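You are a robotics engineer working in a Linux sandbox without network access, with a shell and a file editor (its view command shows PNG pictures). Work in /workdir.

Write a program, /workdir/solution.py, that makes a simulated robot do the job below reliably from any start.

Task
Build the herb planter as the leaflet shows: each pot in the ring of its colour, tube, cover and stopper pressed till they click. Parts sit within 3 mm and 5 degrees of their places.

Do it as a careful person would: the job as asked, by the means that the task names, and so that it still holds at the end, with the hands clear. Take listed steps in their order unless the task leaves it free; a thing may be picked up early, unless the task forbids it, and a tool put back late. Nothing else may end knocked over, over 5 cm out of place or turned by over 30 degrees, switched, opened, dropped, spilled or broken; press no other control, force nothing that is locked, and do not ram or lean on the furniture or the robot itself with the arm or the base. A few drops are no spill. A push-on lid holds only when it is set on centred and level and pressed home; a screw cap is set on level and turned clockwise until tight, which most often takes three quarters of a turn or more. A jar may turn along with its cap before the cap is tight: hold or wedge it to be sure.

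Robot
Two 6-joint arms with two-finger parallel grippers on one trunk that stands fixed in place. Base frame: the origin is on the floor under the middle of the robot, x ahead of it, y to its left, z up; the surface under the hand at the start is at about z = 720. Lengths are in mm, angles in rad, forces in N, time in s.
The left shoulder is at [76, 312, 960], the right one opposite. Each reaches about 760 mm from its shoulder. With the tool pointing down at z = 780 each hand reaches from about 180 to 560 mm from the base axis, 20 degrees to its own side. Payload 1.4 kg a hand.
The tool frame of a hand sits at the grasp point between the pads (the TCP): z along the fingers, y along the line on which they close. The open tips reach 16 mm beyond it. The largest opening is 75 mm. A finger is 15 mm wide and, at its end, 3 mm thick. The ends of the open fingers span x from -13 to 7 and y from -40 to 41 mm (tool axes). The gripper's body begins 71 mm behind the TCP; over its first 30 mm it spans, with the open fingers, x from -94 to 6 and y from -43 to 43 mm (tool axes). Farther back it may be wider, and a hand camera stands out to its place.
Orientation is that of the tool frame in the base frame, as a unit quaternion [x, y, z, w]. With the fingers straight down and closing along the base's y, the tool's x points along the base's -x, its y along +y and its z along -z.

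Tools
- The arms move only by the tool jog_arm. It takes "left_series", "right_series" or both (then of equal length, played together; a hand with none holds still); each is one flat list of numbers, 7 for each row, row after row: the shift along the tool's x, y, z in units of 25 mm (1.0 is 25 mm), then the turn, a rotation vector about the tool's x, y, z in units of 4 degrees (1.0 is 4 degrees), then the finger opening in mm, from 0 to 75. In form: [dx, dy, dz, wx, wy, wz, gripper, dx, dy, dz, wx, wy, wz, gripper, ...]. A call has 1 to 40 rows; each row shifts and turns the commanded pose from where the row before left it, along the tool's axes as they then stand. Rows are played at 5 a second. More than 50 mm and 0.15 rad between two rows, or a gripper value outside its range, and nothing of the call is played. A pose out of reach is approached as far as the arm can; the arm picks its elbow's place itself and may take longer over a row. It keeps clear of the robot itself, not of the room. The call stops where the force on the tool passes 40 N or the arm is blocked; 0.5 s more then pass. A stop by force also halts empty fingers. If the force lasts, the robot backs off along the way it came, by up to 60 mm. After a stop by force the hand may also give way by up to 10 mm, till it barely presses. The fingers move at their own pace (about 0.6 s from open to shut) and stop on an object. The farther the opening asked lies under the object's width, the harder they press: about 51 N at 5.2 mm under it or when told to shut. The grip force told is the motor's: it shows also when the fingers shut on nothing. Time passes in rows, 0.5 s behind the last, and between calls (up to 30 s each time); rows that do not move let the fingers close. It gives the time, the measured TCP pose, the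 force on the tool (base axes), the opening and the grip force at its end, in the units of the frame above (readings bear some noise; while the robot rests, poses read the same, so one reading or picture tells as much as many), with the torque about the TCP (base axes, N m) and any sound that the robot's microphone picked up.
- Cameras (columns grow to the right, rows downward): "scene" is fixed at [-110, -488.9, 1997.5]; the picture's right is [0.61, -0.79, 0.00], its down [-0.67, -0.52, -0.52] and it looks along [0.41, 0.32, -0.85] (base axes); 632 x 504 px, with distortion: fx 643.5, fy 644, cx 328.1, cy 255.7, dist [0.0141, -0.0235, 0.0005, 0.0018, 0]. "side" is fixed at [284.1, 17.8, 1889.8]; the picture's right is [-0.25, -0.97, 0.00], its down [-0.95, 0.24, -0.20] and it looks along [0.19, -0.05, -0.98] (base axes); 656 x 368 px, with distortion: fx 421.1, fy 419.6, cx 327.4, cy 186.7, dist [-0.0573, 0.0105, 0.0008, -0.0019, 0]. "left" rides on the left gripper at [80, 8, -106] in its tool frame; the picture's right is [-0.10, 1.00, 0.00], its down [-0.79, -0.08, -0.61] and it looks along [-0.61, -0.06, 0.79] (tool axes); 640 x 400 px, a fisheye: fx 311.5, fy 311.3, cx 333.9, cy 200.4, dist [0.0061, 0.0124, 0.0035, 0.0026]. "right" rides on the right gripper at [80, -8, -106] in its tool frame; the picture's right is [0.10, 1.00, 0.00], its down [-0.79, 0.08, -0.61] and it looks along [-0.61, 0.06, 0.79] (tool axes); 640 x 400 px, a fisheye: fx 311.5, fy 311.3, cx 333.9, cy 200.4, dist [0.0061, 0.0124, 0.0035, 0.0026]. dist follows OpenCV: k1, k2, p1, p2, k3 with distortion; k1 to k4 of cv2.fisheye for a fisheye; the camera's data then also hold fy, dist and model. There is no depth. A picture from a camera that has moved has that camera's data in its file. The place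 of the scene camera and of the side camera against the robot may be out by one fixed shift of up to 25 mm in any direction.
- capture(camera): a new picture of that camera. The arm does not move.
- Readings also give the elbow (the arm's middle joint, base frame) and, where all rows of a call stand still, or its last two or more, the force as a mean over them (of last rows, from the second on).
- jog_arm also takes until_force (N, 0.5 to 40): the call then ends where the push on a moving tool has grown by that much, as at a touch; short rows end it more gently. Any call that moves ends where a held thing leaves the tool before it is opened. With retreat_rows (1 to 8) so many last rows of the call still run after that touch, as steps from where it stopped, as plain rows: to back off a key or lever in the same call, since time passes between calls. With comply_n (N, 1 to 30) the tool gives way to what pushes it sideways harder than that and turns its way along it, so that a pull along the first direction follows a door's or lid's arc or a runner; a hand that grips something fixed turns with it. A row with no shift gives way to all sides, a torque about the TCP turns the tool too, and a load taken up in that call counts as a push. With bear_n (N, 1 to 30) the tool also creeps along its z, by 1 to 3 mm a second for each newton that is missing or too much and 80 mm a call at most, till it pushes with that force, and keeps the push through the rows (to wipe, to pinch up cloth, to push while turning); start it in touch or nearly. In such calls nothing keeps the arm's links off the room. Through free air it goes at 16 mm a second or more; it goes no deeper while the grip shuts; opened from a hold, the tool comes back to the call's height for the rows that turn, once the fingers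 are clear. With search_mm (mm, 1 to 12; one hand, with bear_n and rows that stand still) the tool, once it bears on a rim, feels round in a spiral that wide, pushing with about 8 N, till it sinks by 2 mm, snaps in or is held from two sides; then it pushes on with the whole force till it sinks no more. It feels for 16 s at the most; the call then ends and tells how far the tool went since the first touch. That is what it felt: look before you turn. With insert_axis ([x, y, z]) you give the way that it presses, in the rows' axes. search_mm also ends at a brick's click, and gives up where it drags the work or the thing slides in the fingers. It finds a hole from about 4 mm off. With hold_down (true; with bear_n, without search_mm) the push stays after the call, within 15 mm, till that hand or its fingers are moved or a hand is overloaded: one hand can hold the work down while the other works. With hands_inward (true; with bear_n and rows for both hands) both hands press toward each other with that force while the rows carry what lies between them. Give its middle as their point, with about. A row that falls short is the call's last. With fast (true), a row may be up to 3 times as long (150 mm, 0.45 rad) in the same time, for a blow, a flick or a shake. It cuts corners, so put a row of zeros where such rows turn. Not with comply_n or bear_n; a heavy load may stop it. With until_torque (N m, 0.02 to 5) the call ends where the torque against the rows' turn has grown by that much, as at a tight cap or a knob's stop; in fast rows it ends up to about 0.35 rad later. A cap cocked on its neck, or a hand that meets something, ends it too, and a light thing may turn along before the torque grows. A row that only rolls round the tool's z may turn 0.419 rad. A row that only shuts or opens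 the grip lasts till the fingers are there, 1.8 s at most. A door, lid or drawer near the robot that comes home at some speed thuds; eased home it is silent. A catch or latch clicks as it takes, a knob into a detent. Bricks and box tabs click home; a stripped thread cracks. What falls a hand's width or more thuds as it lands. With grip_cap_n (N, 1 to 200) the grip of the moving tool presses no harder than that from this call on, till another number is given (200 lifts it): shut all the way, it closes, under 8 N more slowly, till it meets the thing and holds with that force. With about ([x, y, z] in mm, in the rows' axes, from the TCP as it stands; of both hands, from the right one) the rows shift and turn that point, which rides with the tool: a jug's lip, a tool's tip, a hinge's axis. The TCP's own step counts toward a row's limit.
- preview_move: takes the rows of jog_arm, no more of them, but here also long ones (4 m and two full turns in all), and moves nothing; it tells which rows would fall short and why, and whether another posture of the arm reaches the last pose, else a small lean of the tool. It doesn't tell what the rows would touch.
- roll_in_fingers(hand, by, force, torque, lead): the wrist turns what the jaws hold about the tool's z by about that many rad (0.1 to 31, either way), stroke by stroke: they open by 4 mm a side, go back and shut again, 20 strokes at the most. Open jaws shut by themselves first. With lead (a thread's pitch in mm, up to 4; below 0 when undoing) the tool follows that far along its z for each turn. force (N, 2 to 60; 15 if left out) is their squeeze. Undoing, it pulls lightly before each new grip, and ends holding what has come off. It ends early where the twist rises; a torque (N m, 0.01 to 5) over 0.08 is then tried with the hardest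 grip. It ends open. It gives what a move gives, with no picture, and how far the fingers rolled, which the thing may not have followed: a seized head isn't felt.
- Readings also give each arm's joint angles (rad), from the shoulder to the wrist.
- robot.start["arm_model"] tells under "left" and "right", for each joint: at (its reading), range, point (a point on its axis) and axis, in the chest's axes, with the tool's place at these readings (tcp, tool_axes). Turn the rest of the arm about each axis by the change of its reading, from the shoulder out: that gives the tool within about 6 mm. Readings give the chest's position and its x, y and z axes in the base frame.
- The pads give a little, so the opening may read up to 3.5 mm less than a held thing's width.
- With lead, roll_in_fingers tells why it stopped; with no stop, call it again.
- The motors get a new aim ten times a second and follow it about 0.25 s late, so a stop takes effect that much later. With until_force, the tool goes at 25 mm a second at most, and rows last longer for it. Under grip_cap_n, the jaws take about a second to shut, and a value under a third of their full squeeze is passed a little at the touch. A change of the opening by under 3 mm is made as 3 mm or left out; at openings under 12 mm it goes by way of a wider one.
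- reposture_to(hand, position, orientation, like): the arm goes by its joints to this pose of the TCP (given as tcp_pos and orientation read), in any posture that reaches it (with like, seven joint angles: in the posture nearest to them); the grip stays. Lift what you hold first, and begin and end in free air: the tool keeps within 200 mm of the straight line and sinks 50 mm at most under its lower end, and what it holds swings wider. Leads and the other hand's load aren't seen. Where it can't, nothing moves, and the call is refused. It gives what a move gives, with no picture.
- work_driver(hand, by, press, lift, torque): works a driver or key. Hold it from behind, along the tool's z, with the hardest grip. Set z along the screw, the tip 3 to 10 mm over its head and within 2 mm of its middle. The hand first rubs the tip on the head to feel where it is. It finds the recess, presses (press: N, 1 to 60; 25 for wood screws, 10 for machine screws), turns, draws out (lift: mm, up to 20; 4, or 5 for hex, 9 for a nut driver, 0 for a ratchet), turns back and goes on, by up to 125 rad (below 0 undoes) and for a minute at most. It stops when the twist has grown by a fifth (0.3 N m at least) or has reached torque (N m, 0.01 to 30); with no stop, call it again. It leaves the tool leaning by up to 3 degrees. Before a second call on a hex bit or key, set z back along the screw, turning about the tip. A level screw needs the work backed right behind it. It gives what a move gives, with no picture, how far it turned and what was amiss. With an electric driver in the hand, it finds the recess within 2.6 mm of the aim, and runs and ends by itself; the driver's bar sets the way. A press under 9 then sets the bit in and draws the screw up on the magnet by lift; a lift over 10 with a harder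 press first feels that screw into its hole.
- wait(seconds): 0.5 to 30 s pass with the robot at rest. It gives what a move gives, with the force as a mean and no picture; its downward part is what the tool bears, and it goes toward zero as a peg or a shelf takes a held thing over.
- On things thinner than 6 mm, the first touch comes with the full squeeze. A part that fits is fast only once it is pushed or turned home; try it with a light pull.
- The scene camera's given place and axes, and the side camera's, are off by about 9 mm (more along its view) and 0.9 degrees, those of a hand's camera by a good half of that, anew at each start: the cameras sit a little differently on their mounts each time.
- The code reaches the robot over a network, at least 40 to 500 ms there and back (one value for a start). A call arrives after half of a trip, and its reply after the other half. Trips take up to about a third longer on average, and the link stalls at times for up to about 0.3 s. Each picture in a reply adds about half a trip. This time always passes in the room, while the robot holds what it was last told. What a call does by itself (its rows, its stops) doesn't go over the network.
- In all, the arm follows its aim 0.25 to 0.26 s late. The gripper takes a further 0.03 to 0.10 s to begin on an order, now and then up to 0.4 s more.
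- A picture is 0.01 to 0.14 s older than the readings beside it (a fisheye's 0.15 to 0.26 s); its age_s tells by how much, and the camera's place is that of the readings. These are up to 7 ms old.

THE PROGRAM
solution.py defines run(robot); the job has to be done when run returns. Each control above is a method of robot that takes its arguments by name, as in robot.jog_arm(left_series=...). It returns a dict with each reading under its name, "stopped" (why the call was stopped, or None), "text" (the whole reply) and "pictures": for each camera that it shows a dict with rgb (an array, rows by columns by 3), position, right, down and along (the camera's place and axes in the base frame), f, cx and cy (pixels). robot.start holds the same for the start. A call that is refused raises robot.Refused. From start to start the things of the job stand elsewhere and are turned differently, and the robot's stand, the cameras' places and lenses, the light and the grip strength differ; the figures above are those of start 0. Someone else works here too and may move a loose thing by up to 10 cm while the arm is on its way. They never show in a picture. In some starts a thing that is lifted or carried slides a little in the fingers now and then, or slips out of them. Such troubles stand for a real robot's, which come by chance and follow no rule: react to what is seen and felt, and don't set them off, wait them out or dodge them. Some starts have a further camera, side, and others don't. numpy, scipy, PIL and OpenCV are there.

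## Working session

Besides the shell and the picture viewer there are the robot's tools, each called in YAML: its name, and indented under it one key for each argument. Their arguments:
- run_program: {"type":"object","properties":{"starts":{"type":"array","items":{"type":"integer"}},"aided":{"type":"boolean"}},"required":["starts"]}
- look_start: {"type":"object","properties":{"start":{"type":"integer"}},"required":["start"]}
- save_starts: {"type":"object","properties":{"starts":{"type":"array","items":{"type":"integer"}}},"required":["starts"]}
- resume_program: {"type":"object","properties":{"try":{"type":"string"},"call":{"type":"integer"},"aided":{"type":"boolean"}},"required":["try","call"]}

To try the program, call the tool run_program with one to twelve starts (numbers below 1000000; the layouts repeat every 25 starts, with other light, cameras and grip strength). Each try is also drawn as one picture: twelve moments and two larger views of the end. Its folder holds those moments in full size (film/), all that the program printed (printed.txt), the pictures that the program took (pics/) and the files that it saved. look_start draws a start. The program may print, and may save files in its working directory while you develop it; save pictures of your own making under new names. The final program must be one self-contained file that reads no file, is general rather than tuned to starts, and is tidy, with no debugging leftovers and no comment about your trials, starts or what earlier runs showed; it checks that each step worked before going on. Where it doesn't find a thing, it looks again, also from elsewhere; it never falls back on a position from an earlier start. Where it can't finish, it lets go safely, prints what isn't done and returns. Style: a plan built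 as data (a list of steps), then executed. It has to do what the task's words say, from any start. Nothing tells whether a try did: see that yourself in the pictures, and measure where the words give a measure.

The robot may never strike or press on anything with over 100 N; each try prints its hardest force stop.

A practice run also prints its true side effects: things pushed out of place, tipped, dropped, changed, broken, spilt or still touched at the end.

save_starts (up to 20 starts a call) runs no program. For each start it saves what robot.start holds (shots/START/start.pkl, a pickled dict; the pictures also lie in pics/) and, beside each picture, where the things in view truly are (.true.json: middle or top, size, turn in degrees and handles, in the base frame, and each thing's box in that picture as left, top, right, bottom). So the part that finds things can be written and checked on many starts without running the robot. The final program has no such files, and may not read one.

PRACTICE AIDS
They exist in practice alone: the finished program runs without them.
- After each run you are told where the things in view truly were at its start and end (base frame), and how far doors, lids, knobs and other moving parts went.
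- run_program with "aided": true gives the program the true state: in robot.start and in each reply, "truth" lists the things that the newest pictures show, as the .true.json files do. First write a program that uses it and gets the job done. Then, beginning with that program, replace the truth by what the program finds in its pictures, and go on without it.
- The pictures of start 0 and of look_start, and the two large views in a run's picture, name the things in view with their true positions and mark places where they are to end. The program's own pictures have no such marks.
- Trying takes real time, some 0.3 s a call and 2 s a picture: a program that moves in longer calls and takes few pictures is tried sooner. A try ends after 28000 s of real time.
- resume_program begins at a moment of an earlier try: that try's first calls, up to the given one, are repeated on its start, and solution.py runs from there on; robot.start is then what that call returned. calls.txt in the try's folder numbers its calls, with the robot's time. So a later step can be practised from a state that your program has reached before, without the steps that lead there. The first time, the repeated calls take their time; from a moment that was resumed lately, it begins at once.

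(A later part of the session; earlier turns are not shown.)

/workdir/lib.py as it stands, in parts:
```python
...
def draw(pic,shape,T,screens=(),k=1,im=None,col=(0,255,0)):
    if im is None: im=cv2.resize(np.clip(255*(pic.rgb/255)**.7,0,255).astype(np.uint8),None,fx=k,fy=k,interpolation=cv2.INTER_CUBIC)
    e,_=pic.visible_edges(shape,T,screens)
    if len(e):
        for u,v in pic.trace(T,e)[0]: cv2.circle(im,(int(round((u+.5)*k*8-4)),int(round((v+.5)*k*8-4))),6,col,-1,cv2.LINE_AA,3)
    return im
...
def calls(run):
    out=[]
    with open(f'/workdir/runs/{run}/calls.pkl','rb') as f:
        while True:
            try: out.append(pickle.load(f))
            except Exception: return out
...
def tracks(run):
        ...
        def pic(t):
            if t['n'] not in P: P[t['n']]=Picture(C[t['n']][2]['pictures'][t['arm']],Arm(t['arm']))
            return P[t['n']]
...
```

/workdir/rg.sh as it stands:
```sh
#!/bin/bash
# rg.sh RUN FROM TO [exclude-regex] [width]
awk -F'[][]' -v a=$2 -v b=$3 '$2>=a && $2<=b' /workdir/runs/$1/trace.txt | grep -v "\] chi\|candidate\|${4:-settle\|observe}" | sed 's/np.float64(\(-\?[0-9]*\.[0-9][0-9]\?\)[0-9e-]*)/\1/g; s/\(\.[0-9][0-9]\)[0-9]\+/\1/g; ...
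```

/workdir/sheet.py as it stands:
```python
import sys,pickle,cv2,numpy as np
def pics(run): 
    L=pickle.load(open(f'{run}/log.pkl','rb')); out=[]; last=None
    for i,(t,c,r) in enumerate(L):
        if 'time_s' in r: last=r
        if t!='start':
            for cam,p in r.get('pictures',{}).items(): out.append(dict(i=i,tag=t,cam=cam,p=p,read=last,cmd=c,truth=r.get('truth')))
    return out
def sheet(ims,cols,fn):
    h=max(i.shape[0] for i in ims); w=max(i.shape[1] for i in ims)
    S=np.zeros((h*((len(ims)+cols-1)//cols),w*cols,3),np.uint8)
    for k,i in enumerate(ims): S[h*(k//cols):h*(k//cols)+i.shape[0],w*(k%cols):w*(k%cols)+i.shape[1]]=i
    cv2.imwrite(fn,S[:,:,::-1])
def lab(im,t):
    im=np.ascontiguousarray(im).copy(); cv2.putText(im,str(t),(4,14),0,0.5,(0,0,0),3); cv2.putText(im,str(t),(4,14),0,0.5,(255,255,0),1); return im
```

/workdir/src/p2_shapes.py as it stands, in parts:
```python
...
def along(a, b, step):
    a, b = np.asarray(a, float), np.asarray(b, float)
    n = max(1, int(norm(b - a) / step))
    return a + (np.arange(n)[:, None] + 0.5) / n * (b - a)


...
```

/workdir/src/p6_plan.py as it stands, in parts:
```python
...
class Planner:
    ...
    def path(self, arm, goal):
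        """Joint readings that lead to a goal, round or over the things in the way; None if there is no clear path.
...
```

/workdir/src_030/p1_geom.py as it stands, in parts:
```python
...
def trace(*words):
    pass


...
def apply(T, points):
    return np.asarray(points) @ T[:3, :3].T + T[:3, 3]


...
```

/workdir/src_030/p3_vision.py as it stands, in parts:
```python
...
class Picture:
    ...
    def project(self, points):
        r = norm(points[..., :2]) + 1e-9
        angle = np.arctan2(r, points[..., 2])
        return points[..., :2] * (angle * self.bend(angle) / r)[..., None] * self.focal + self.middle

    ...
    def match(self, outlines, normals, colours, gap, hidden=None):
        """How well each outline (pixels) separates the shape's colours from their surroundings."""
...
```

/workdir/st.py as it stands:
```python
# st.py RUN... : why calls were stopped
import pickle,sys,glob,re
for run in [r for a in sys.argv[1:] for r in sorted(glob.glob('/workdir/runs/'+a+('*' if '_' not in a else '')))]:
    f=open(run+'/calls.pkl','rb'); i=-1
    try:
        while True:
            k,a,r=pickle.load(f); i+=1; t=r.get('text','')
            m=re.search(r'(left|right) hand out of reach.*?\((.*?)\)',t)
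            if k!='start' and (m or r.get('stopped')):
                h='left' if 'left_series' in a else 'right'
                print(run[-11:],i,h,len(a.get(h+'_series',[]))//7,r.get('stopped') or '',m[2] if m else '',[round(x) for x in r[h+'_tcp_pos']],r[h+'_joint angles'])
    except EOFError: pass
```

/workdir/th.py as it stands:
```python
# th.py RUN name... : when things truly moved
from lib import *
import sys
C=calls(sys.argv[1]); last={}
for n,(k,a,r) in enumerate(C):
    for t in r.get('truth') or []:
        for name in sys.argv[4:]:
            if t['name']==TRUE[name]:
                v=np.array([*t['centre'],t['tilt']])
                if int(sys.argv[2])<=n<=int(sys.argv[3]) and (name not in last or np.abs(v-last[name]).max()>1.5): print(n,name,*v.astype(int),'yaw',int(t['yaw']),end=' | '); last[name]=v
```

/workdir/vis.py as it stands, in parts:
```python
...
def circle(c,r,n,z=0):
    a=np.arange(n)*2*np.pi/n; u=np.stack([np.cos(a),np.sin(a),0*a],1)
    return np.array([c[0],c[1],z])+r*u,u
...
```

```bash
cd /workdir && export OMP_NUM_THREADS=1 && python sm.py 036 && python st.py 036 | cut -c1-200
```

```text
036_start13 find@42 | draw@68 !55:fingers | deck@132 fr p1 | stopper@191 fl p1 | tube@301 fr H p1 | float@369 fr p1 | chk@377 | cover@628 fr fr <552 None stopped in row 9 (right hand): the arm was bl> P12 P20 P28 P35 p7 | chk@637 | orange@703 fl p1 | purple@826 fl H p1 | yellow@906 fl p1 | chk@915 | chk@941 | end@942 | time 2040 cpu 124
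036_start27 find@42 | draw@82 | deck@143 fr p1 | stopper@391 fl fl fl P12 P20 p1 | tube@536 fr H !439:fingers H !452:fingers H p2 | float@601 fr p1 | chk@610 | cover@718 fr H p3 | chk@727 | orange@775 fl p1 | purple@831 fl p2 | yellow@885 fl p1 | chk@893 | chk@918 | end@919 | time 1902 cpu 143
036_start30 find@41 | draw@76 | deck@955 fr fr !338:deck does not go in !446:deck does not go in !555:deck does not go in !665:deck does not go in !774:deck does not go in !880:deck does not go in p42 | stopper@1049 fl !968:fingers fl p2 | tube@1181 fr H p1 | float@1254 fr p2 | chk@1263 | cover@1367 fr H p2 | chk@1376 | orange@1437 fl p1 | purple@1491 fl p1 | yellow@1548 fl p1 | chk@1556 | chk@1581 | end@1582 | time 2864 cpu 145
036_start33 find@41 | draw@226 <74 left tool> !75:left arm was stopped on its wa | deck@291 fr p1 | stopper@358 fl p1 | tube@494 fr H p1 | float@553 fr p1 | chk@561 | cover@745 fr H <585 left tool> !586:right arm was stopped on its w fr <617 left tool> !618:right arm was stopped on its w fr H p4 | chk@754 | orange@805 fl p1 | purple@867 fl p1 | yellow@921 fl p1 | chk@930 | chk@956 | end@957 | time 1920 cpu 139
036_start38 find@42 | draw@83 | deck@183 fr fr p1 | stopper@274 fl p3 | tube@388 fr H p1 | float@442 fr p1 | chk@451 | cover@578 fr H p4 | chk@587 | orange@634 fl p1 | purple@760 fl H p1 | yellow@820 fl p2 | chk@828 | chk@853 | end@854 | time 1828 cpu 124
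036_start44 find@41 | draw@77 | deck@194 fr p4 | stopper@283 fl p2 | tube@415 fr H p2 | float@506 fr p3 | chk@514 | cover@581 fr p1 | chk@590 | orange@657 fl p1 | purple@703 fl p1 | yellow@752 fl p1 | chk@761 | chk@787 | end@788 | time 1534 cpu 100
036_start5 find@42 | draw@76 | deck@147 fr p1 | stopper@234 fl p2 | tube@383 fr H p4 | float@450 fr p1 | chk@459 | cover@575 fr H p2 | chk@584 | orange@641 fl p1 | purple@691 fl p1 | yellow@737 fl p1 | chk@745 | chk@770 | end@771 | time 1583 cpu 98
036_start52 find@42 | draw@75 | deck@138 fr p1 | stopper@337 fl fl fl fl !336:stopper does not come to sit p2 | tube@450 fr H p2 | float@510 fr p1 | chk@519 | cover@619 fr H !556:fingers H p1 | chk@628 | orange@679 fl p1 | purple@730 fl p1 | yellow@793 fl p3 | chk@801 | chk@826 | end@827 | time 1739 cpu 144
036_start13 552 right 9 stopped in row 9 (right hand): the arm was blocked; the commanded pose is now the measured one  [452, 77, 843] [0.827, 0.635, 0.0, 1.873, -0.347, 1.798, 0.094]
036_start33 74 left 6 stopped in row 6 (left hand): the held thing left the tool; the commanded pose is now the measured one  [346, 126, 801] [0.522, 0.367, 0.0, 2.138, 0.41, 1.325, -0.855]
036_start33 585 right 11 stopped in row 5 (right hand): the held thing left the tool; the commanded pose is now the measured one  [432, -231, 876] [-0.014, 0.578, 0.0, 1.553, 1.009, 1.285, 0.71]
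036_start33 617 right 7 stopped in row 7 (right hand): the held thing left the tool; the commanded pose is now the measured one  [466, -301, 810] [-0.065, 0.826, 0.0, 1.354, 0.986, 1.545, 0.51]
```

```bash
cd /workdir && bash rg.sh 036_start30 75 260 "settle" 200 | head -70
```

```text
[76] observe left {'planter': 0.85, 'orange pot': 0.75}
[76] DONE draw the planter near
[81] observe right {'deck': 0.86, 'planter': 0.71, 'cover': 1.0}
[85] observe right {'deck': 0.87, 'float': 0.87, 'cover': 0.88, 'tube': 0.94}
[85] fetch deck right 1.78 18 [ -0.06 -0.91 -0.41 -1. 0.07 0. 0.03 0.41 -0.91 408.83 -289.87 769.33]
[89] observe right {'deck': 0.96, 'float': 0.82}
[92] observe right {'deck': 0.99, 'float': 0.81, 'cover': 0.88}
[98] observe right {'deck': 0.97, 'float': 0.76}
[98] take miss deck [-0.7 -0.69 -0.24] 0 room 20.0
[99] gripped 12.5 56.5
[102] observe right {'deck': 0.96, 'float': 0.87}
[102] in hand deck 0.96 [0.16 0.44 0.68 0.01 0. 0. ]
[106] observe right {'planter': None, 'deck': 0.96, 'orange pot': 0.78}
[106] in hand deck 0.95 [0.26 0.53 0.79 0.01 0. 0. ]
[107] lookers 2
[110] observe right {'planter': None, 'deck': 0.96, 'orange pot': 0.76, 'purple pot': 0.89}
[110] in hand deck 0.96 [0.27 0.53 0.77 0.01 0. 0. ]
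[111] observe left {'planter': 0.87, 'deck': 0.97, 'orange pot': 0.75}
[121] dipped [-7.38 -8.03 17.36 -7.96 -8.37 9.09 -7.52 -7.33 9.22 -8.11 -7.67 0.94]
[127] observe right {'planter': None, 'deck': 0.98, 'orange pot': 0.79, 'purple pot': 0.76}
[127] in hand deck 0.97 [ 1.01 0.22 2.36 -0.02 -0.02 0. ]
[128] observe left {'planter': 0.94, 'deck': 0.96, 'orange pot': 0.75}
[128] level [-6.73 -5.48 14.89 -6.53 -5.68 8.44 -6.84 -6.4 8. -6.63 -6.6 1.54] [2.4, -1.8, 13.5]
[131] observe right {'planter': None, 'deck': 0.96, 'orange pot': 0.74, 'purple pot': 0.84}
[131] in hand deck 0.96 [ 0.68 0.25 1.38 -0.01 -0.02 0. ]
[132] observe left {'planter': 0.93, 'deck': 0.95, 'orange pot': 0.7}
[142] dipped [ 5.1 -9.04 10.86 4.44 -9.38 2.56 5.01 -7.01 17.04 4.35 -7.35 8.74]
[148] observe right {'planter': None, 'deck': 0.95, 'orange pot': 0.74, 'purple pot': 0.88}
[148] in hand deck 0.95 [ 1.19 0.12 1.91 -0.02 -0.03 0.01]
[149] observe left {'planter': 0.96, 'deck': 0.97, 'orange pot': 0.71}
[149] level [ 3.15 -5.98 9.98 3.06 -6.03 6.88 3.13 -5.7 12.46 3.04 -5.74 9.37] [2.0, 0.2, 14.1]
[152] observe right {'planter': None, 'deck': 0.97, 'orange pot': 0.75, 'purple pot': 0.87}
[152] in hand deck 0.96 [ 0.94 0.2 1.19 -0.01 -0.03 0.01]
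[153] observe left {'planter': 0.97, 'deck': 0.94, 'orange pot': 0.7}
[163] dipped [ -7.16 -10.09 19.22 -7.89 -10.49 10.19 -7.33 -9.18 10.5 -8.05 -9.58 1.48]
[169] observe right {'planter': None, 'deck': 0.95, 'orange pot': 0.73, 'purple pot': 0.91}
[169] in hand deck 0.95 [ 0.69 0.33 0.41 0. -0.05 -0. ]
[170] observe left {'planter': 0.98, 'deck': 0.93, 'orange pot': 0.78}
[170] level [-1.92 0.49 3.19 -1.76 0.48 2.4 -1.92 0.1 1.67 -1.76 0.1 0.89] [-0.5, -0.6, 11.4]
[173] observe right {'planter': None, 'deck': 0.96, 'orange pot': 0.72, 'purple pot': 0.89}
[173] in hand deck 0.95 [ 0.63 0.4 0.34 0. -0.05 -0. ]
[174] observe left {'planter': 0.98, 'deck': 0.94, 'orange pot': 0.77}
[174] before release deck [1.73 3.7 0.72]
[179] observe right {'planter': None, 'deck': 0.98, 'orange pot': 0.75, 'purple pot': 0.91}
[180] observe left {'planter': 0.98, 'deck': 0.94, 'orange pot': 0.75}
[180] released deck [2.55 4.62 0.7 ] T:deck [396.0, 10.0, 803.0] y-90 t0 T:planter [395.0, 11.0, 755.0] y-90 t0
[185] observe left {'deck': 0.93, 'purple pot': 0.91}
[189] observe left {'deck': 0.94, 'orange pot': 0.81}
[189] fetch deck right 1.79 18 [ -0.02 -0.91 -0.41 -1. 0.02 0. 0. 0.41 -0.91 438.93 -4.21 821.9 ]
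[194] observe right {'deck': 0.99, 'orange pot': 0.82, 'purple pot': 0.87}
[197] observe right {'deck': 0.96, 'orange pot': 0.78, 'purple pot': 0.8}
[207] observe right {'deck': 0.97, 'orange pot': 0.77}
[207] take miss deck [-2.6 -1.5 -2.37] 0 room 17.1
[211] observe right {'deck': 0.96, 'orange pot': 0.8}
[211] take miss deck [-0.57 -0.16 -0.31] 0 room 17.1
[212] gripped 12.5 57.0
[215] observe right {'deck': 0.94, 'orange pot': 0.77}
[215] in hand deck 0.93 [-0.41 0.22 0.48 0. 0. -0. ]
[219] observe right {'planter': None, 'deck': 0.96, 'orange pot': 0.76}
[219] in hand deck 0.95 [-0.44 0.28 0.45 0. 0. -0. ]
[220] lookers 2
[223] observe right {'planter': None, 'deck': 0.95, 'orange pot': 0.77}
[223] in hand deck 0.95 [-0.42 0.31 0.48 0. 0. -0. ]
[224] observe left {'planter': 0.9, 'deck': 0.93, 'orange pot': 0.76}
[228] dipped [ -7.48 -10.82 20.25 -8.38 -11.23 11.18 -7.62 -9.45 12.18 -8.52 -9.86 3.11]
[234] observe right {'planter': None, 'deck': 0.97, 'orange pot': 0.81, 'purple pot': 1.0}
[234] in hand deck 0.96 [-0.18 0.38 0.2 0.01 -0.02 -0. ]
[235] observe left {'planter': 1.0, 'deck': 0.94, 'orange pot': 0.73}
[235] level [-2.85 -0.26 5.84 -2.81 -0.27 4.05 -2.85 -0.38 4. -2.81 -0.4 2.21] [-1.7, -2.6, 13.3]
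[238] observe right {'planter': None, 'deck': 0.96, 'orange pot': 0.73, 'purple pot': 0.84}
```

```bash
cd /workdir && export OMP_NUM_THREADS=1 && cat > dl.py <<'EOF'
# deck: estimated corner heights against the truth
from lib import *
import re,sys,os
for d in sorted(glob.glob('runs/*')):
    run=os.path.basename(d)
    if not('026'<=run[:3]<='030' or run[:3]>='036') or not os.path.exists(d+'/trace.txt'): continue
    L=[(int(m[1]),m[2],np.array(m[3].split(),float)) for l in open(d+'/trace.txt') for m in [re.match(r'\[(\d+)\] (level|released deck) \[([^\]]*)\]',l)] if m]
    C=calls(run); out=[]
    for n,k,v in L:
        T={}
        for j in range(n-3,n+1):
            for t in C[j][2].get('truth') or []: T[t['name']]=t
        t=T.get('planter deck')
        if not t: continue
        s='%d/%d'%(t['centre'][2]-803,t['tilt'])
        out.append(('L%.1f,%.1f:'%(v[2::3].max(),v[2::3].mean()) if k=='level' else 'R%.1f:'%v[1])+s)
    print(run,*out[:26])
EOF
python dl.py
```

```text
027_start1 L3.9,3.0:2/1 R2.5:0/0
027_start10 L11.1,6.8:8/3 L0.4,0.0:0/0 R1.4:0/0
027_start12 L1.5,-0.2:1/1 R0.2:0/0
027_start13 L1.3,1.0:0/0 R1.0:0/0
027_start14 L10.9,8.3:8/3 L2.0,1.2:0/0 R2.5:0/0
027_start4 L0.2,-0.5:1/0 R-0.6:0/0
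027_start6 L-0.3,-0.7:1/0 R-0.5:0/0
027_start9 L2.0,0.0:0/0 R2.7:0/0
028_start16 L10.0,7.8:8/3 L2.2,0.3:0/0 R2.1:0/0
028_start17 L1.0,0.6:1/0 R2.1:0/0
028_start18 L-0.8,-1.1:1/1 R-0.4:0/0
028_start19 L-0.8,-1.2:0/0 R-0.7:0/0
028_start21 L0.1,-0.5:1/0 R-1.0:0/0
028_start22 L0.0,-1.4:0/0 R0.2:0/0 L1.2,0.4:1/0 R2.4:0/0
028_start24 L0.9,-0.4:0/0 R1.2:0/0
028_start9 L1.3,0.8:0/0 R1.4:0/0
029_start11 L0.3,-0.2:1/1 R-0.3:0/0
029_start14 L2.0,0.8:0/0 R2.0:0/0
029_start16 L1.3,1.1:1/1 R1.8:0/0
029_start18 L-0.9,-2.0:0/0 R-1.4:0/0
029_start2 L1.6,1.0:1/1 R2.2:0/0
029_start20 L1.7,-0.5:0/0 R2.6:0/0
029_start22 L10.8,6.1:8/4 L8.8,7.2:8/1 L0.4,-0.2:1/0 R0.2:0/0
029_start8 L11.2,6.4:8/3 L-0.2,-0.8:0/0 R-0.4:0/0
030_start13 L1.2,0.5:1/0 R0.5:0/0 L3.1,1.9:1/0 R2.3:0/0
030_start15 L0.3,-0.3:1/1 R0.0:0/0
030_start2 L-1.2,-1.5:1/0 R-0.2:0/0
030_start23 L0.3,-0.4:1/1 R-0.3:0/0
030_start27 L-0.2,-0.6:1/0 R0.5:0/0
030_start4 L-0.0,-1.3:1/0 R-0.4:0/0
030_start5 L3.1,2.0:1/1 R3.5:0/0
030_start6 L5.0,2.1:1/0 L8.9,5.1:5/4 L1.1,0.6:0/0 R1.7:0/0 L8.8,6.2:8/2 L0.1,-0.5:0/0 R1.1:0/0
036_start13 L2.3,0.6:2/1 R0.9:0/0
036_start27 L1.1,-0.3:0/0 R1.2:0/0
036_start30 L14.9,8.2:8/4 L12.5,9.7:8/2 L3.2,2.0:1/0 R4.6:0/0 L5.8,4.0:1/1 L13.1,10.6:8/2 L6.0,3.8:1/0 L5.7,4.0:1/0 L13.5,11.8:8/2 L14.4,12.0:8/0 L7.3,4.5:1/0 L7.4,4.6:0/0 L8.6,5.3:1/1 L13.7,11.5:8/1 L6.8,4.0:0/0 L10.2,8.4:5/2 L8.5,5.3:1/0 L7.6,4.7:1/0 L7.8,4.7:1/1 L14.5,12.0:8/1 L7.6,4.6:0/0 L9.3,8.5:5/2 L8.4,4.4:1/0 L7.2,3.5:0/0 L9.9,4.8:2/1 L13.9,10.5:8/1
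036_start33 L1.0,-0.4:1/1 R0.0:0/0
036_start38 L0.4,-0.5:1/0 R-0.8:0/0
036_start44 L10.9,5.8:8/3 L7.6,7.4:8/1 L7.8,4.1:5/4 L1.6,-0.2:0/0 R2.3:0/0
036_start5 L2.1,1.6:1/0 R3.6:0/0
036_start52 L1.7,1.1:1/0 R3.2:0/0
```

```bash
cd /workdir && export OMP_NUM_THREADS=1 && cat > dv.py <<'EOF'
# dv.py RUN:n ... : picture with the estimated planter and deck
from lib import *
import sys
ims=[]
for a in sys.argv[1:]:
    run,n=a.split(':'); n=int(n); im=None
    ts=[t for t in tracks(run) if t['n']==n and t['name'] in('planter','deck')]
    for t in ts:
        im=draw(t.pic,t['shape'],t['T'],t['scr'],1.5,im,(0,255,0) if t['name']=='deck' else (255,0,255))
        if t['name']=='planter':
            for u,v in t.pic.project(apply(t['T'],np.vstack([along((a,b,70),(c,d,70),8) for a,b,c,d in((-125,-58,125,-58),(-125,58,125,58),(-125,-58,-125,58),(125,-58,125,58))]))): cv2.circle(im,(int((u+.5)*12-4),int((v+.5)*12-4)),6,(255,0,0),-1,cv2.LINE_AA,3)
    ims.append(lab(im,a))
sheet(ims,2,'v/a.jpg')
EOF
grep "observe left" runs/036_start30/trace.txt | sed -n '8,22p' | cut -c1-60 | tr '\n' ' '; python dv.py 036_start30:180 036_start30:235 036_start30:128 036_start38:$(grep "released deck" runs/036_start38/trace.txt | head -1 | sed 's/^\[\([0-9]*\).*/\1/')
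```

```text
[170] observe left {'planter': 0.98, 'deck': 0.93, 'orange p [174] observe left {'planter': 0.98, 'deck': 0.94, 'orange p [180] observe left {'planter': 0.98, 'deck': 0.94, 'orange p [185] observe left {'deck': 0.93, 'purple pot': 0.91} [189] observe left {'deck': 0.94, 'orange pot': 0.81} [224] observe left {'planter': 0.9, 'deck': 0.93, 'orange po [235] observe left {'planter': 1.0, 'deck': 0.94, 'orange po [239] observe left {'planter': 0.92, 'deck': 0.96, 'orange p [256] observe left {'planter': 0.95, 'deck': 0.96, 'orange p [260] observe left {'planter': 0.94, 'deck': 0.94, 'orange p [277] observe left {'planter': 0.98, 'deck': 0.94, 'orange p [281] observe left {'planter': 0.94, 'deck': 0.95, 'orange p [299] observe left {'planter': 1.0, 'deck': 0.94, 'orange po [304] observe left {'planter': 0.95, 'deck': 0.94, 'orange p [315] observe left {'planter': 0.98, 'deck': 0.94, 'orange p 
```

View /workdir/v/a.jpg

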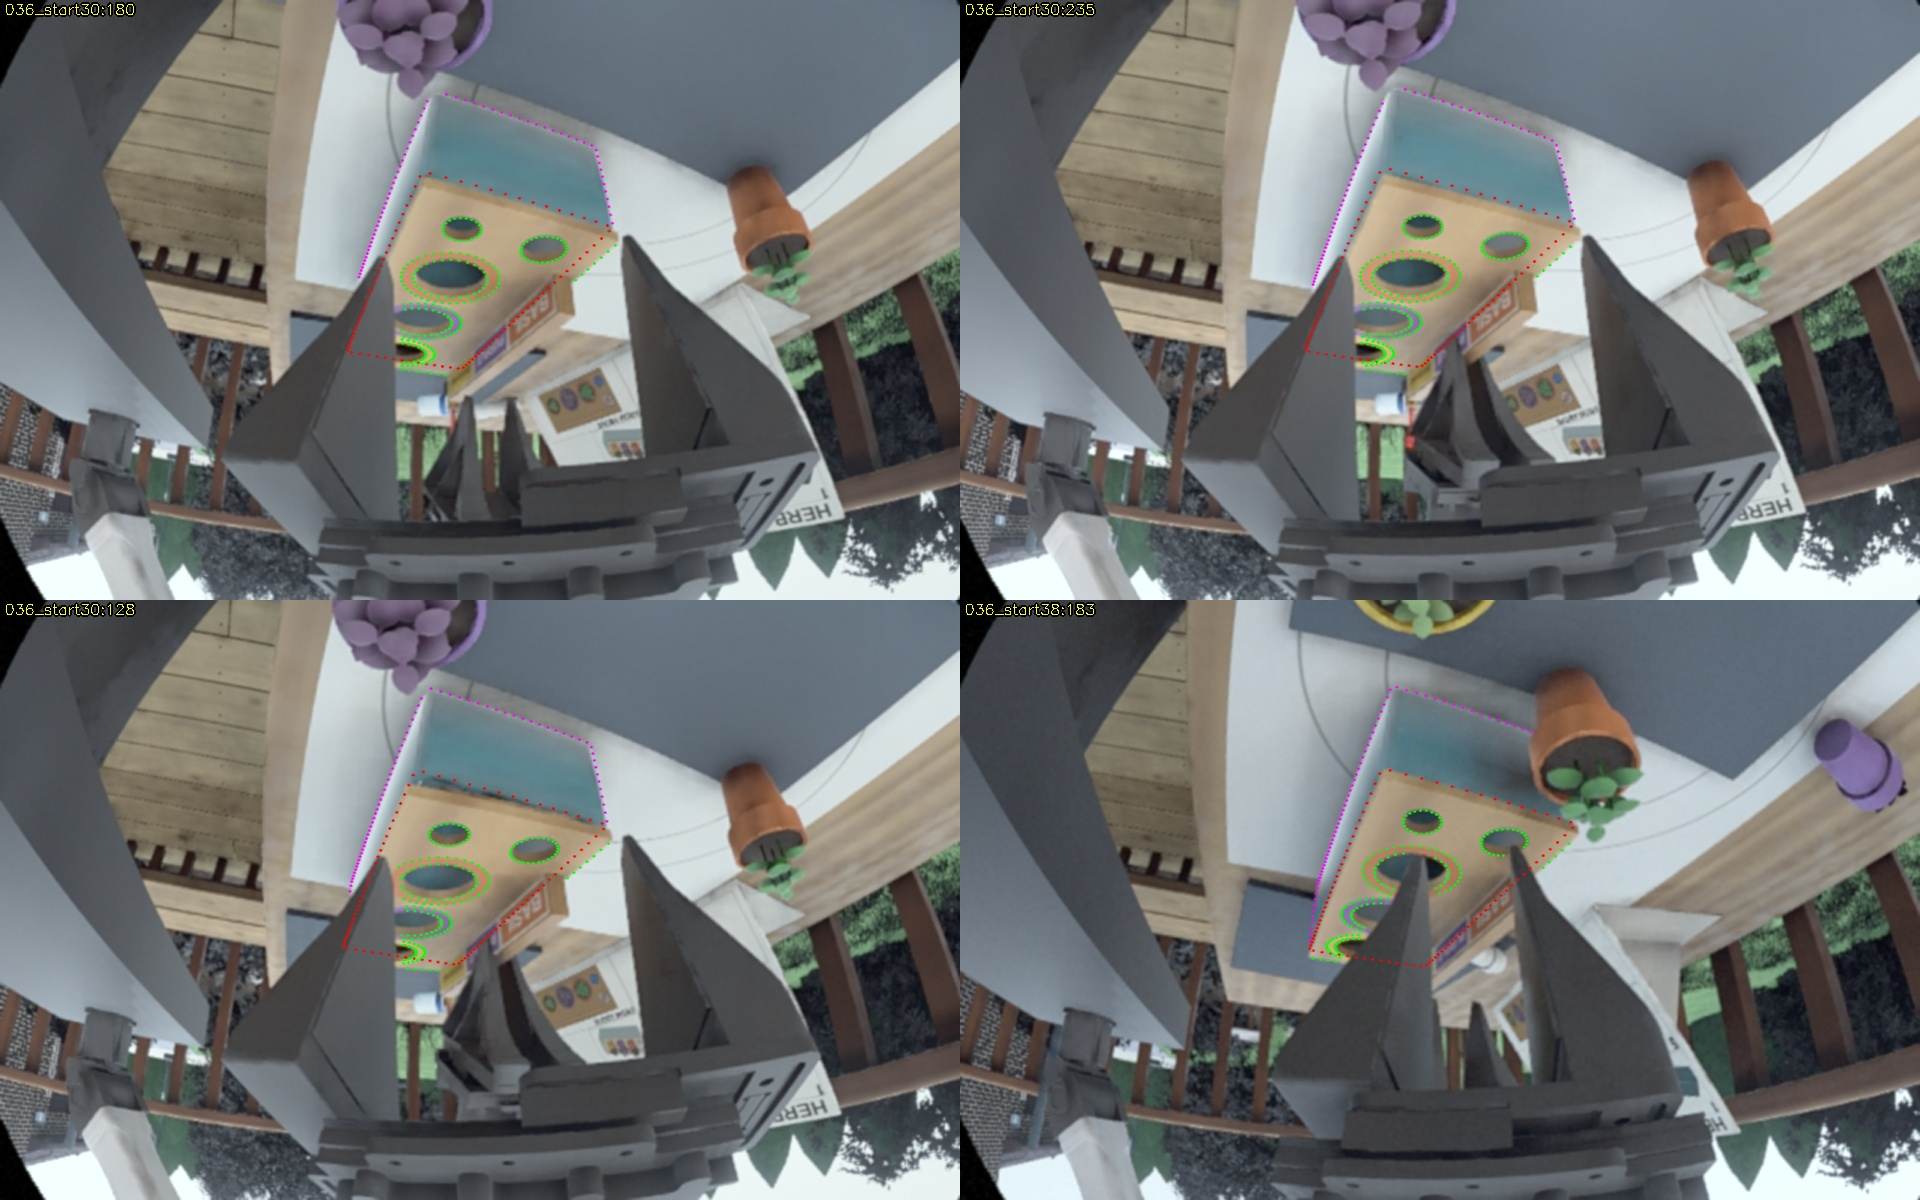

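```bash
cd /workdir && export OMP_NUM_THREADS=1 && bash rg.sh 036_start52 138 337 "settle\|option\|take miss" 130 | grep -v "observe" | head -40; python th.py 036_start52 138 337 stopper; echo; echo; bash rg.sh 036_start27 143 391 "settle\|option\|take miss" 130 | grep -v "observe" | head -40; python th.py 036_start27 143 391 stopper
```

```text
[138] released deck [5.77 3.24 0.87] T:deck [398.0, -9.0, 803.0] y-88 t0 T:planter [397.0, -8.0, 755.0] y-88 t0
[138] DONE lay the deck into the planter
[151] fetch stopper left 1.40 18 [ -0.84 0.03 -0.54 0.04 1. 0. 0.54 -0.02 -0.84 602.66 174.32 739.65]
[163] gripped 25.4 58.1
[166] in hand stopper 0.77 [-0.81 -0.09 2.43 -0. -0.01 0. ]
[170] in hand stopper 0.77 [-1.02 -0.13 2.42 -0. 0.01 -0. ]
[184] fetch stopper left 1.89 18 [ -0.17 0.98 -0. 0.98 0.17 -0. 0. -0. -1. 407.34 262.67 753.48]
[200] gripped 25.4 57.6
[204] in hand stopper 0.81 [-0.3 0.03 0.16 0. 0.01 -0. ]
[207] in hand stopper 0.79 [0.14 0.03 0.41 0. 0.01 0. ]
[221] fetch stopper left 1.94 19 [ -0.17 -0.97 -0.19 -0.98 0.17 -0.01 0.04 0.19 -0.98 408.16 256.84 753.41]
[233] gripped 27.5 58.3
[236] in hand stopper 0.89 [-0.6 -0.63 -1.92 -0.01 0.03 0. ]
[240] in hand stopper 0.78 [-0.77 -0.67 -2.1 -0.01 0.03 0. ]
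[256] fetch stopper left -1.89 10 [ -0.63 0.43 -0.65 0.35 0.9 0.26 0.69 -0.06 -0.72 445.45 276.75 749.77]
[275] descent [ 3.14 -0.65 0.8 ]
[277] gripped 25.3 58.0
[280] in hand stopper 0.72 [-3.56 -0.08 -0.87 -0. 0.05 0. ]
[284] in hand stopper 0.78 [-3.18 -0.25 0.11 -0.01 0.07 -0. ]
[285] lookers 2
[288] in hand stopper 0.86 [-3.15 -0.25 0.45 -0. 0.08 -0. ]
[300] in hand stopper 0.85 [-3.68 -0.29 1.46 -0.01 0.1 -0. ]
[301] peck stopper 0 bias 0.0 [ 0.25 -1.59 -0.64] [ 2.8 -1.75 0.3 ] 4.3 [0.0, 1.1, 2.3]
[311] in hand stopper 0.90 [-2.98 -0.3 1.92 -0.01 0.08 0. ]
[312] peck stopper 1 bias -0.1 [-0.3 -0.81 -3.3 ] [ 0.36 0.15 -3.46] 1.0 [-0.9, -0.8, 1.0]
[315] in hand stopper 0.85 [-3.45 -0.23 2.03 -0. 0.1 0. ]
[316] further [ 0.62 -6.82 2. ] [-3.0, -0.3, 3.0]
[318] home stopper 0 [2.95 3.28 1.69] [2.5, 2.0, 1.8]
[320] home stopper 6 [ 1.62 -0.84 1.02] [0.3, 0.9, 8.5]
[322] home stopper 6 [ 1.82 -0.55 1.12] [1.3, 1.4, 9.4]
[324] home stopper 12 [ 1.55 -2.5 0.85] [0.5, 1.2, 14.5]
[326] heard/stopped snap None
[326] home stopper 18 [ 1.38 -5.04 0.78] [0.6, 1.2, 19.5]
[329] in hand stopper 0.72 [-2.78 -0.26 2.31 -0. 0.09 -0. ]
[330] before release stopper [0.17 1.01 0.69]
[336] released stopper [0.38 0.47 0.07] T:stopper [367.0, 90.0, 800.0] y-114 t0 T:deck [398.0, -9.0, 803.0] y-88 t0
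[336] TROUBLE press the stopper in the stopper does not come to sit 
[337] DONE press the stopper in
138 stopper 619 156 733 65 yaw -28 | 164 stopper 615 156 773 66 yaw -28 | 167 stopper 421 254 791 87 yaw -157 | 168 stopper 425 253 790 87 yaw -154 | 171 stopper 425 253 757 86 yaw -150 | 172 stopper 425 253 743 86 yaw -149 | 175 stopper 425 251 743 90 yaw -171 | 201 stopper 421 252 790 90 yaw -171 | 206 stopper 424 251 790 89 yaw -168 | 208 stopper 425 251 758 89 yaw -168 | 209 stopper 426 250 743 89 yaw -168 | 234 stopper 424 251 791 90 yaw -171 | 237 stopper 463 252 784 92 yaw 66 | 238 stopper 467 251 785 93 yaw 65 | 241 stopper 471 250 756 93 yaw 64 | 242 stopper 474 249 744 93 yaw 64 | 244 stopper 476 251 744 94 yaw 64 | 247 stopper 479 256 743 90 yaw 67 | 248 stopper 480 258 744 90 yaw 68 | 278 stopper 480 258 793 90 yaw 66 | 281 stopper 366 94 840 2 yaw -115 | 282 stopper 369 93 838 3 yaw -115 | 286 stopper 370 89 831 3 yaw -114 | 290 stopper 367 89 826 0 yaw -114 | 295 stopper 365 88 825 0 yaw -115 | 298 stopper 366 88 808 1 yaw -114 | 302 stopper 368 88 826 1 yaw -114 | 303 stopper 368 87 831 3 yaw -114 | 305 stopper 367 88 828 3 yaw -114 | 309 stopper 367 89 805 4 yaw -114 | 313 stopper 367 90 801 2 yaw -113 | 326 stopper 367 90 800 0 yaw -114 | 

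[143] released deck [5.12 1.24 1.27] T:deck [399.0, -12.0, 803.0] y-89 t0 T:planter [398.0, -11.0, 755.0] y-89 t0
[143] DONE lay the deck into the planter
[156] search stopper 0.55 [ 0.94 -0. 0.34 600.75 175.66 725.19]
[176] search stopper 0.53 [ 0.94 -0. 0.34 600.75 175.75 725.19]
[197] search stopper 0.58 [ 0.94 0. 0.35 600.82 175.81 725.02]
[218] search stopper 0.89 [ 0.94 0. 0.33 601.14 175.73 724.78]
[218] fetch stopper left 1.17 18 [ -0.85 -0. -0.52 -0. 1. -0. 0.52 0. -0.85 608.56 175.76 737.94]
[232] gripped 25.7 57.8
[235] in hand stopper 0.77 [-0.7 -0.11 0.1 -0. -0.03 -0. ]
[239] in hand stopper 0.67 [-0.91 -0.07 -0.13 0. -0.03 0. ]
[253] fetch stopper left 1.92 19 [ -0.18 -0.96 -0.2 -0.98 0.19 -0. 0.04 0.2 -0.98 406.34 258.7 753.24]
[269] gripped 27.9 58.2
[272] in hand stopper 0.86 [-1.07 -0.03 -0.45 0. 0.06 0. ]
[276] in hand stopper 0.77 [-1.23 -0.33 -0.98 -0. 0.06 0. ]
[294] fetch stopper left 0.03 18 [ -0.71 0.22 -0.66 0.3 0.95 -0. 0.63 -0.2 -0.75 438.14 240.29 749.83]
[306] descent [ 0.55 -0.69 0.68]
[308] gripped 25.4 58.0
[312] in hand stopper 0.78 [-3.6 -0.41 0.14 -0.02 0.11 -0. ]
[316] in hand stopper 0.85 [-3.31 -0.39 -0.06 -0.01 0.13 0. ]
[317] lookers 2
[320] in hand stopper 0.84 [-3.24 -0.4 -0.37 -0.01 0.12 0. ]
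[330] in hand stopper 0.84 [-2.66 -0.6 1.13 -0.03 0.09 -0. ]
[331] peck stopper 0 bias 0.0 [-2.03 -0.66 -4.78] [-1.29 0.97 -5.37] 4.3 [-0.3, 0.1, 0.4]
[334] in hand stopper 0.85 [-2.86 -0.7 1.04 -0.03 0.1 0. ]
[335] further [ 1.55 -7.26 1.93] [0.4, -3.1, 0.0]
[337] home stopper 0 [1.28 2.03 1.21] [-0.1, -3.1, -0.8]
[339] home stopper 6 [ 0.81 -2.05 0.64] [-1.0, -1.8, 8.7]
[341] home stopper 6 [ 0.86 -2.03 0.63] [-1.8, -1.9, 9.0]
[343] home stopper 12 [ 0.97 -3.9 0.36] [-0.4, 0.4, 13.9]
[345] home stopper 18 [ 0.95 -5.06 0.69] [-1.5, 0.8, 20.0]
[347] home stopper 24 [ 2.01 -6.78 0.67] [-1.5, 0.5, 26.7]
[350] in hand stopper 0.84 [-2.34 -0.73 1.05 -0.03 0.09 -0. ]
[351] before release stopper [0.73 2.21 1.03]
[357] released stopper [0.58 2.18 2.25] T:stopper [369.0, 88.0, 801.0] y34 t0 T:deck [399.0, -12.0, 803.0] y-89 t0
[382] descent [-1.16 0.98 0.94]
[386] press stopper 12 [-1.41 -3.49 26.68] [-0.3, 0.7, 14.3]
[387] heard/stopped snap None
[388] press stopper 20 [-1.2 -3.83 25.03] [-0.2, 0.8, 20.7]
[391] DONE press the stopper in
143 stopper 619 156 733 65 yaw -28 | 233 stopper 617 156 776 66 yaw -28 | 236 stopper 413 254 788 88 yaw -163 | 237 stopper 420 253 788 87 yaw -160 | 240 stopper 421 253 756 87 yaw -160 | 241 stopper 422 253 743 87 yaw -160 | 244 stopper 423 252 744 90 yaw -171 | 270 stopper 424 252 795 90 yaw -169 | 273 stopper 468 222 793 93 yaw 55 | 274 stopper 470 221 793 94 yaw 51 | 277 stopper 468 220 759 94 yaw 51 | 278 stopper 470 220 744 94 yaw 51 | 281 stopper 470 220 744 90 yaw 71 | 308 stopper 472 221 743 90 yaw 70 | 309 stopper 473 220 794 91 yaw 68 | 313 stopper 365 86 838 7 yaw 35 | 314 stopper 367 82 837 7 yaw 35 | 318 stopper 368 87 830 7 yaw 35 | 322 stopper 368 86 826 2 yaw 35 | 328 stopper 369 87 803 1 yaw 35 | 332 stopper 369 88 801 4 yaw 34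 | 353 stopper 369 88 801 0 yaw 34 | 385 stopper 369 88 800 2 yaw 34 | 387 stopper 369 88 800 0 yaw 34 | 
```

```bash
cd /workdir && export OMP_NUM_THREADS=1 && bash rg.sh 036_start13 377 628 "settle\|option\|take miss\|in hand" 130 | grep -v "observe" | head -60; python th.py 036_start13 377 628 cover deck | cut -c1-1800
```

```text
[377] deck check [-0.92 -2.56 -0.96 -2.6 ] 0
[377] DONE check that the deck lies flat
[385] fetch cover right -4.67 8 [ -0.82 -0.44 -0.37 -0.36 0.9 -0.26 0.45 -0.08 -0.89 492.44 -352.8 756.46]
[399] descent [-0.93 -0.76 -0.34]
[401] gripped 32.4 59.1
[422] fetch cover right 0.28 18 [ -0.15 0.81 0.57 0.98 0.18 -0. -0.1 0.56 -0.82 399.33 -276. 756.24]
[438] descent [ 1.07 1.43 -0.27]
[440] gripped 32.4 58.8
[448] lookers 2
[460] peck cover 0 bias 0.0 [ 1.75 -0.82 0.38] [-0.3 -1.48 -1.15] 0.4 [-1.3, -0.3, 1.8]
[464] further [ 1.62 -1.16 0.17] [-1.7, -2.1, 5.6]
[471] peck cover 1 bias -0.4 [ 1.34 -0.37 0.34] [ 0.62 0.22 -1.87] 0.3 [-0.2, -0.3, 1.7]
[476] further [ 1.16 -1.73 0.14] [-1.3, -0.9, 4.7]
[489] peck cover 2 bias -0.5 [ 2.19 -1.03 0.76] [-0.08 -0.89 -1.24] 1.9 [-1.3, -0.8, 3.3]
[493] further [6.93 0.11 3.22] [-0.8, -0.3, 3.2]
[500] peck cover 3 bias -0.7 [ 2.52 -1.21 0.3 ] [ 1.03 -0.1 -1.88] 0.6 [-1.0, -0.6, 4.6]
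[504] further [ 1.74 -1.54 0.33] [-4.4, -2.3, 6.5]
[515] peck cover 4 bias -1.1 [ 2.75 -0.48 -0.78] [ 0.19 -1.05 -1.71] 0.0 [-0.8, -0.5, 3.5]
[519] further [ 1.48 -1.75 0.33] [-3.9, -3.0, 6.7]
[526] peck cover 5 bias -1.6 [2.48 0.37 0.59] [ 1.59 0.68 -0.84] 0.5 [-0.3, -0.7, 3.1]
[530] further [ 6.5 -0.21 1.44] [-0.6, 0.0, 3.2]
[543] peck cover 6 bias -1.8 [1.57 0.32 0.52] [ 0.03 0.52 -1.61] 0.6 [0.6, 0.3, 1.8]
[547] further [ 0.83 -9.26 0.47] [-2.4, -2.3, 0.6]
[549] home cover 0 [0.15 0.77 0.5 ] [-2.5, -2.6, 1.7]
[551] home cover 6 [ 2.32 -0.76 0.54] [-2.3, -1.3, 9.6]
[552] heard/stopped None stopped in row 9 (right hand): the arm was blocked; the commanded pose is now the measured one
[556] before release cover [0.57 1.54 0.64]
[562] released cover [0.32 1.51 0.37] T:cover [452.0, 87.0, 839.0] y-104 t0 T:tube [452.0, 87.0, 780.0] y-178 t0
[593] descent [2.61 1.39 5.52]
[603] descent [1.12 1.87 3.8 ]
[615] descent [1.24 1.14 1.22]
[619] press cover 12 [-2.18 6.87 54.62] [0.7, -0.7, 13.4]
[621] press cover 20 [-2.16 9.18 52.3 ] [2.7, -0.6, 20.7]
[623] press cover 28 [-3.02 11.61 47.81] [0.9, 1.7, 26.5]
[625] heard/stopped snap None
[625] press cover 35 [-2.56 11.13 43.99] [1.2, 0.6, 32.3]
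[628] DONE press the cover on
377 deck 432 -14 803 0 yaw -89 | 377 cover 485 -366 747 90 yaw -70 | 402 cover 483 -364 794 90 yaw -68 | 405 cover 383 -273 793 90 yaw -170 | 409 cover 385 -274 761 90 yaw -172 | 410 cover 385 -273 747 90 yaw -172 | 413 cover 383 -274 747 90 yaw -172 | 441 cover 381 -272 796 90 yaw -173 | 444 cover 449 88 869 2 yaw -103 | 445 cover 452 91 872 0 yaw -103 | 449 cover 455 88 870 1 yaw -103 | 453 cover 457 83 866 1 yaw -104 | 456 cover 455 84 865 1 yaw -103 | 457 cover 455 86 847 1 yaw -103 | 465 cover 454 86 860 1 yaw -103 | 466 cover 453 86 867 1 yaw -103 | 468 cover 452 87 847 1 yaw -103 | 477 cover 451 86 861 1 yaw -103 | 478 cover 455 84 868 1 yaw -103 | 480 cover 452 85 866 1 yaw -103 | 482 cover 453 83 865 1 yaw -103 | 484 cover 452 85 865 1 yaw -103 | 486 cover 453 87 847 1 yaw -102 | 490 cover 457 90 848 3 yaw -103 | 494 cover 455 88 862 2 yaw -103 | 495 cover 450 85 867 1 yaw -103 | 497 cover 452 88 847 0 yaw -103 | 505 cover 453 88 863 1 yaw -103 | 506 cover 453 85 867 1 yaw -103 | 512 cover 453 88 846 0 yaw -103 | 520 cover 452 86 860 1 yaw -103 | 521 cover 451 85 866 1 yaw -103 | 523 cover 451 88 847 0 yaw -103 | 527 cover 454 92 848 1 yaw -102 | 531 cover 454 92 861 0 yaw -102 | 532 cover 451 85 864 1 yaw -103 | 536 cover 453 84 864 1 yaw -103 | 540 cover 452 87 847 0 yaw -102 | 544 cover 451 87 840 0 yaw -102 | 618 cover 451 87 838 4 yaw -104 | 625 cover 452 87 838 1 yaw -103 | 
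```

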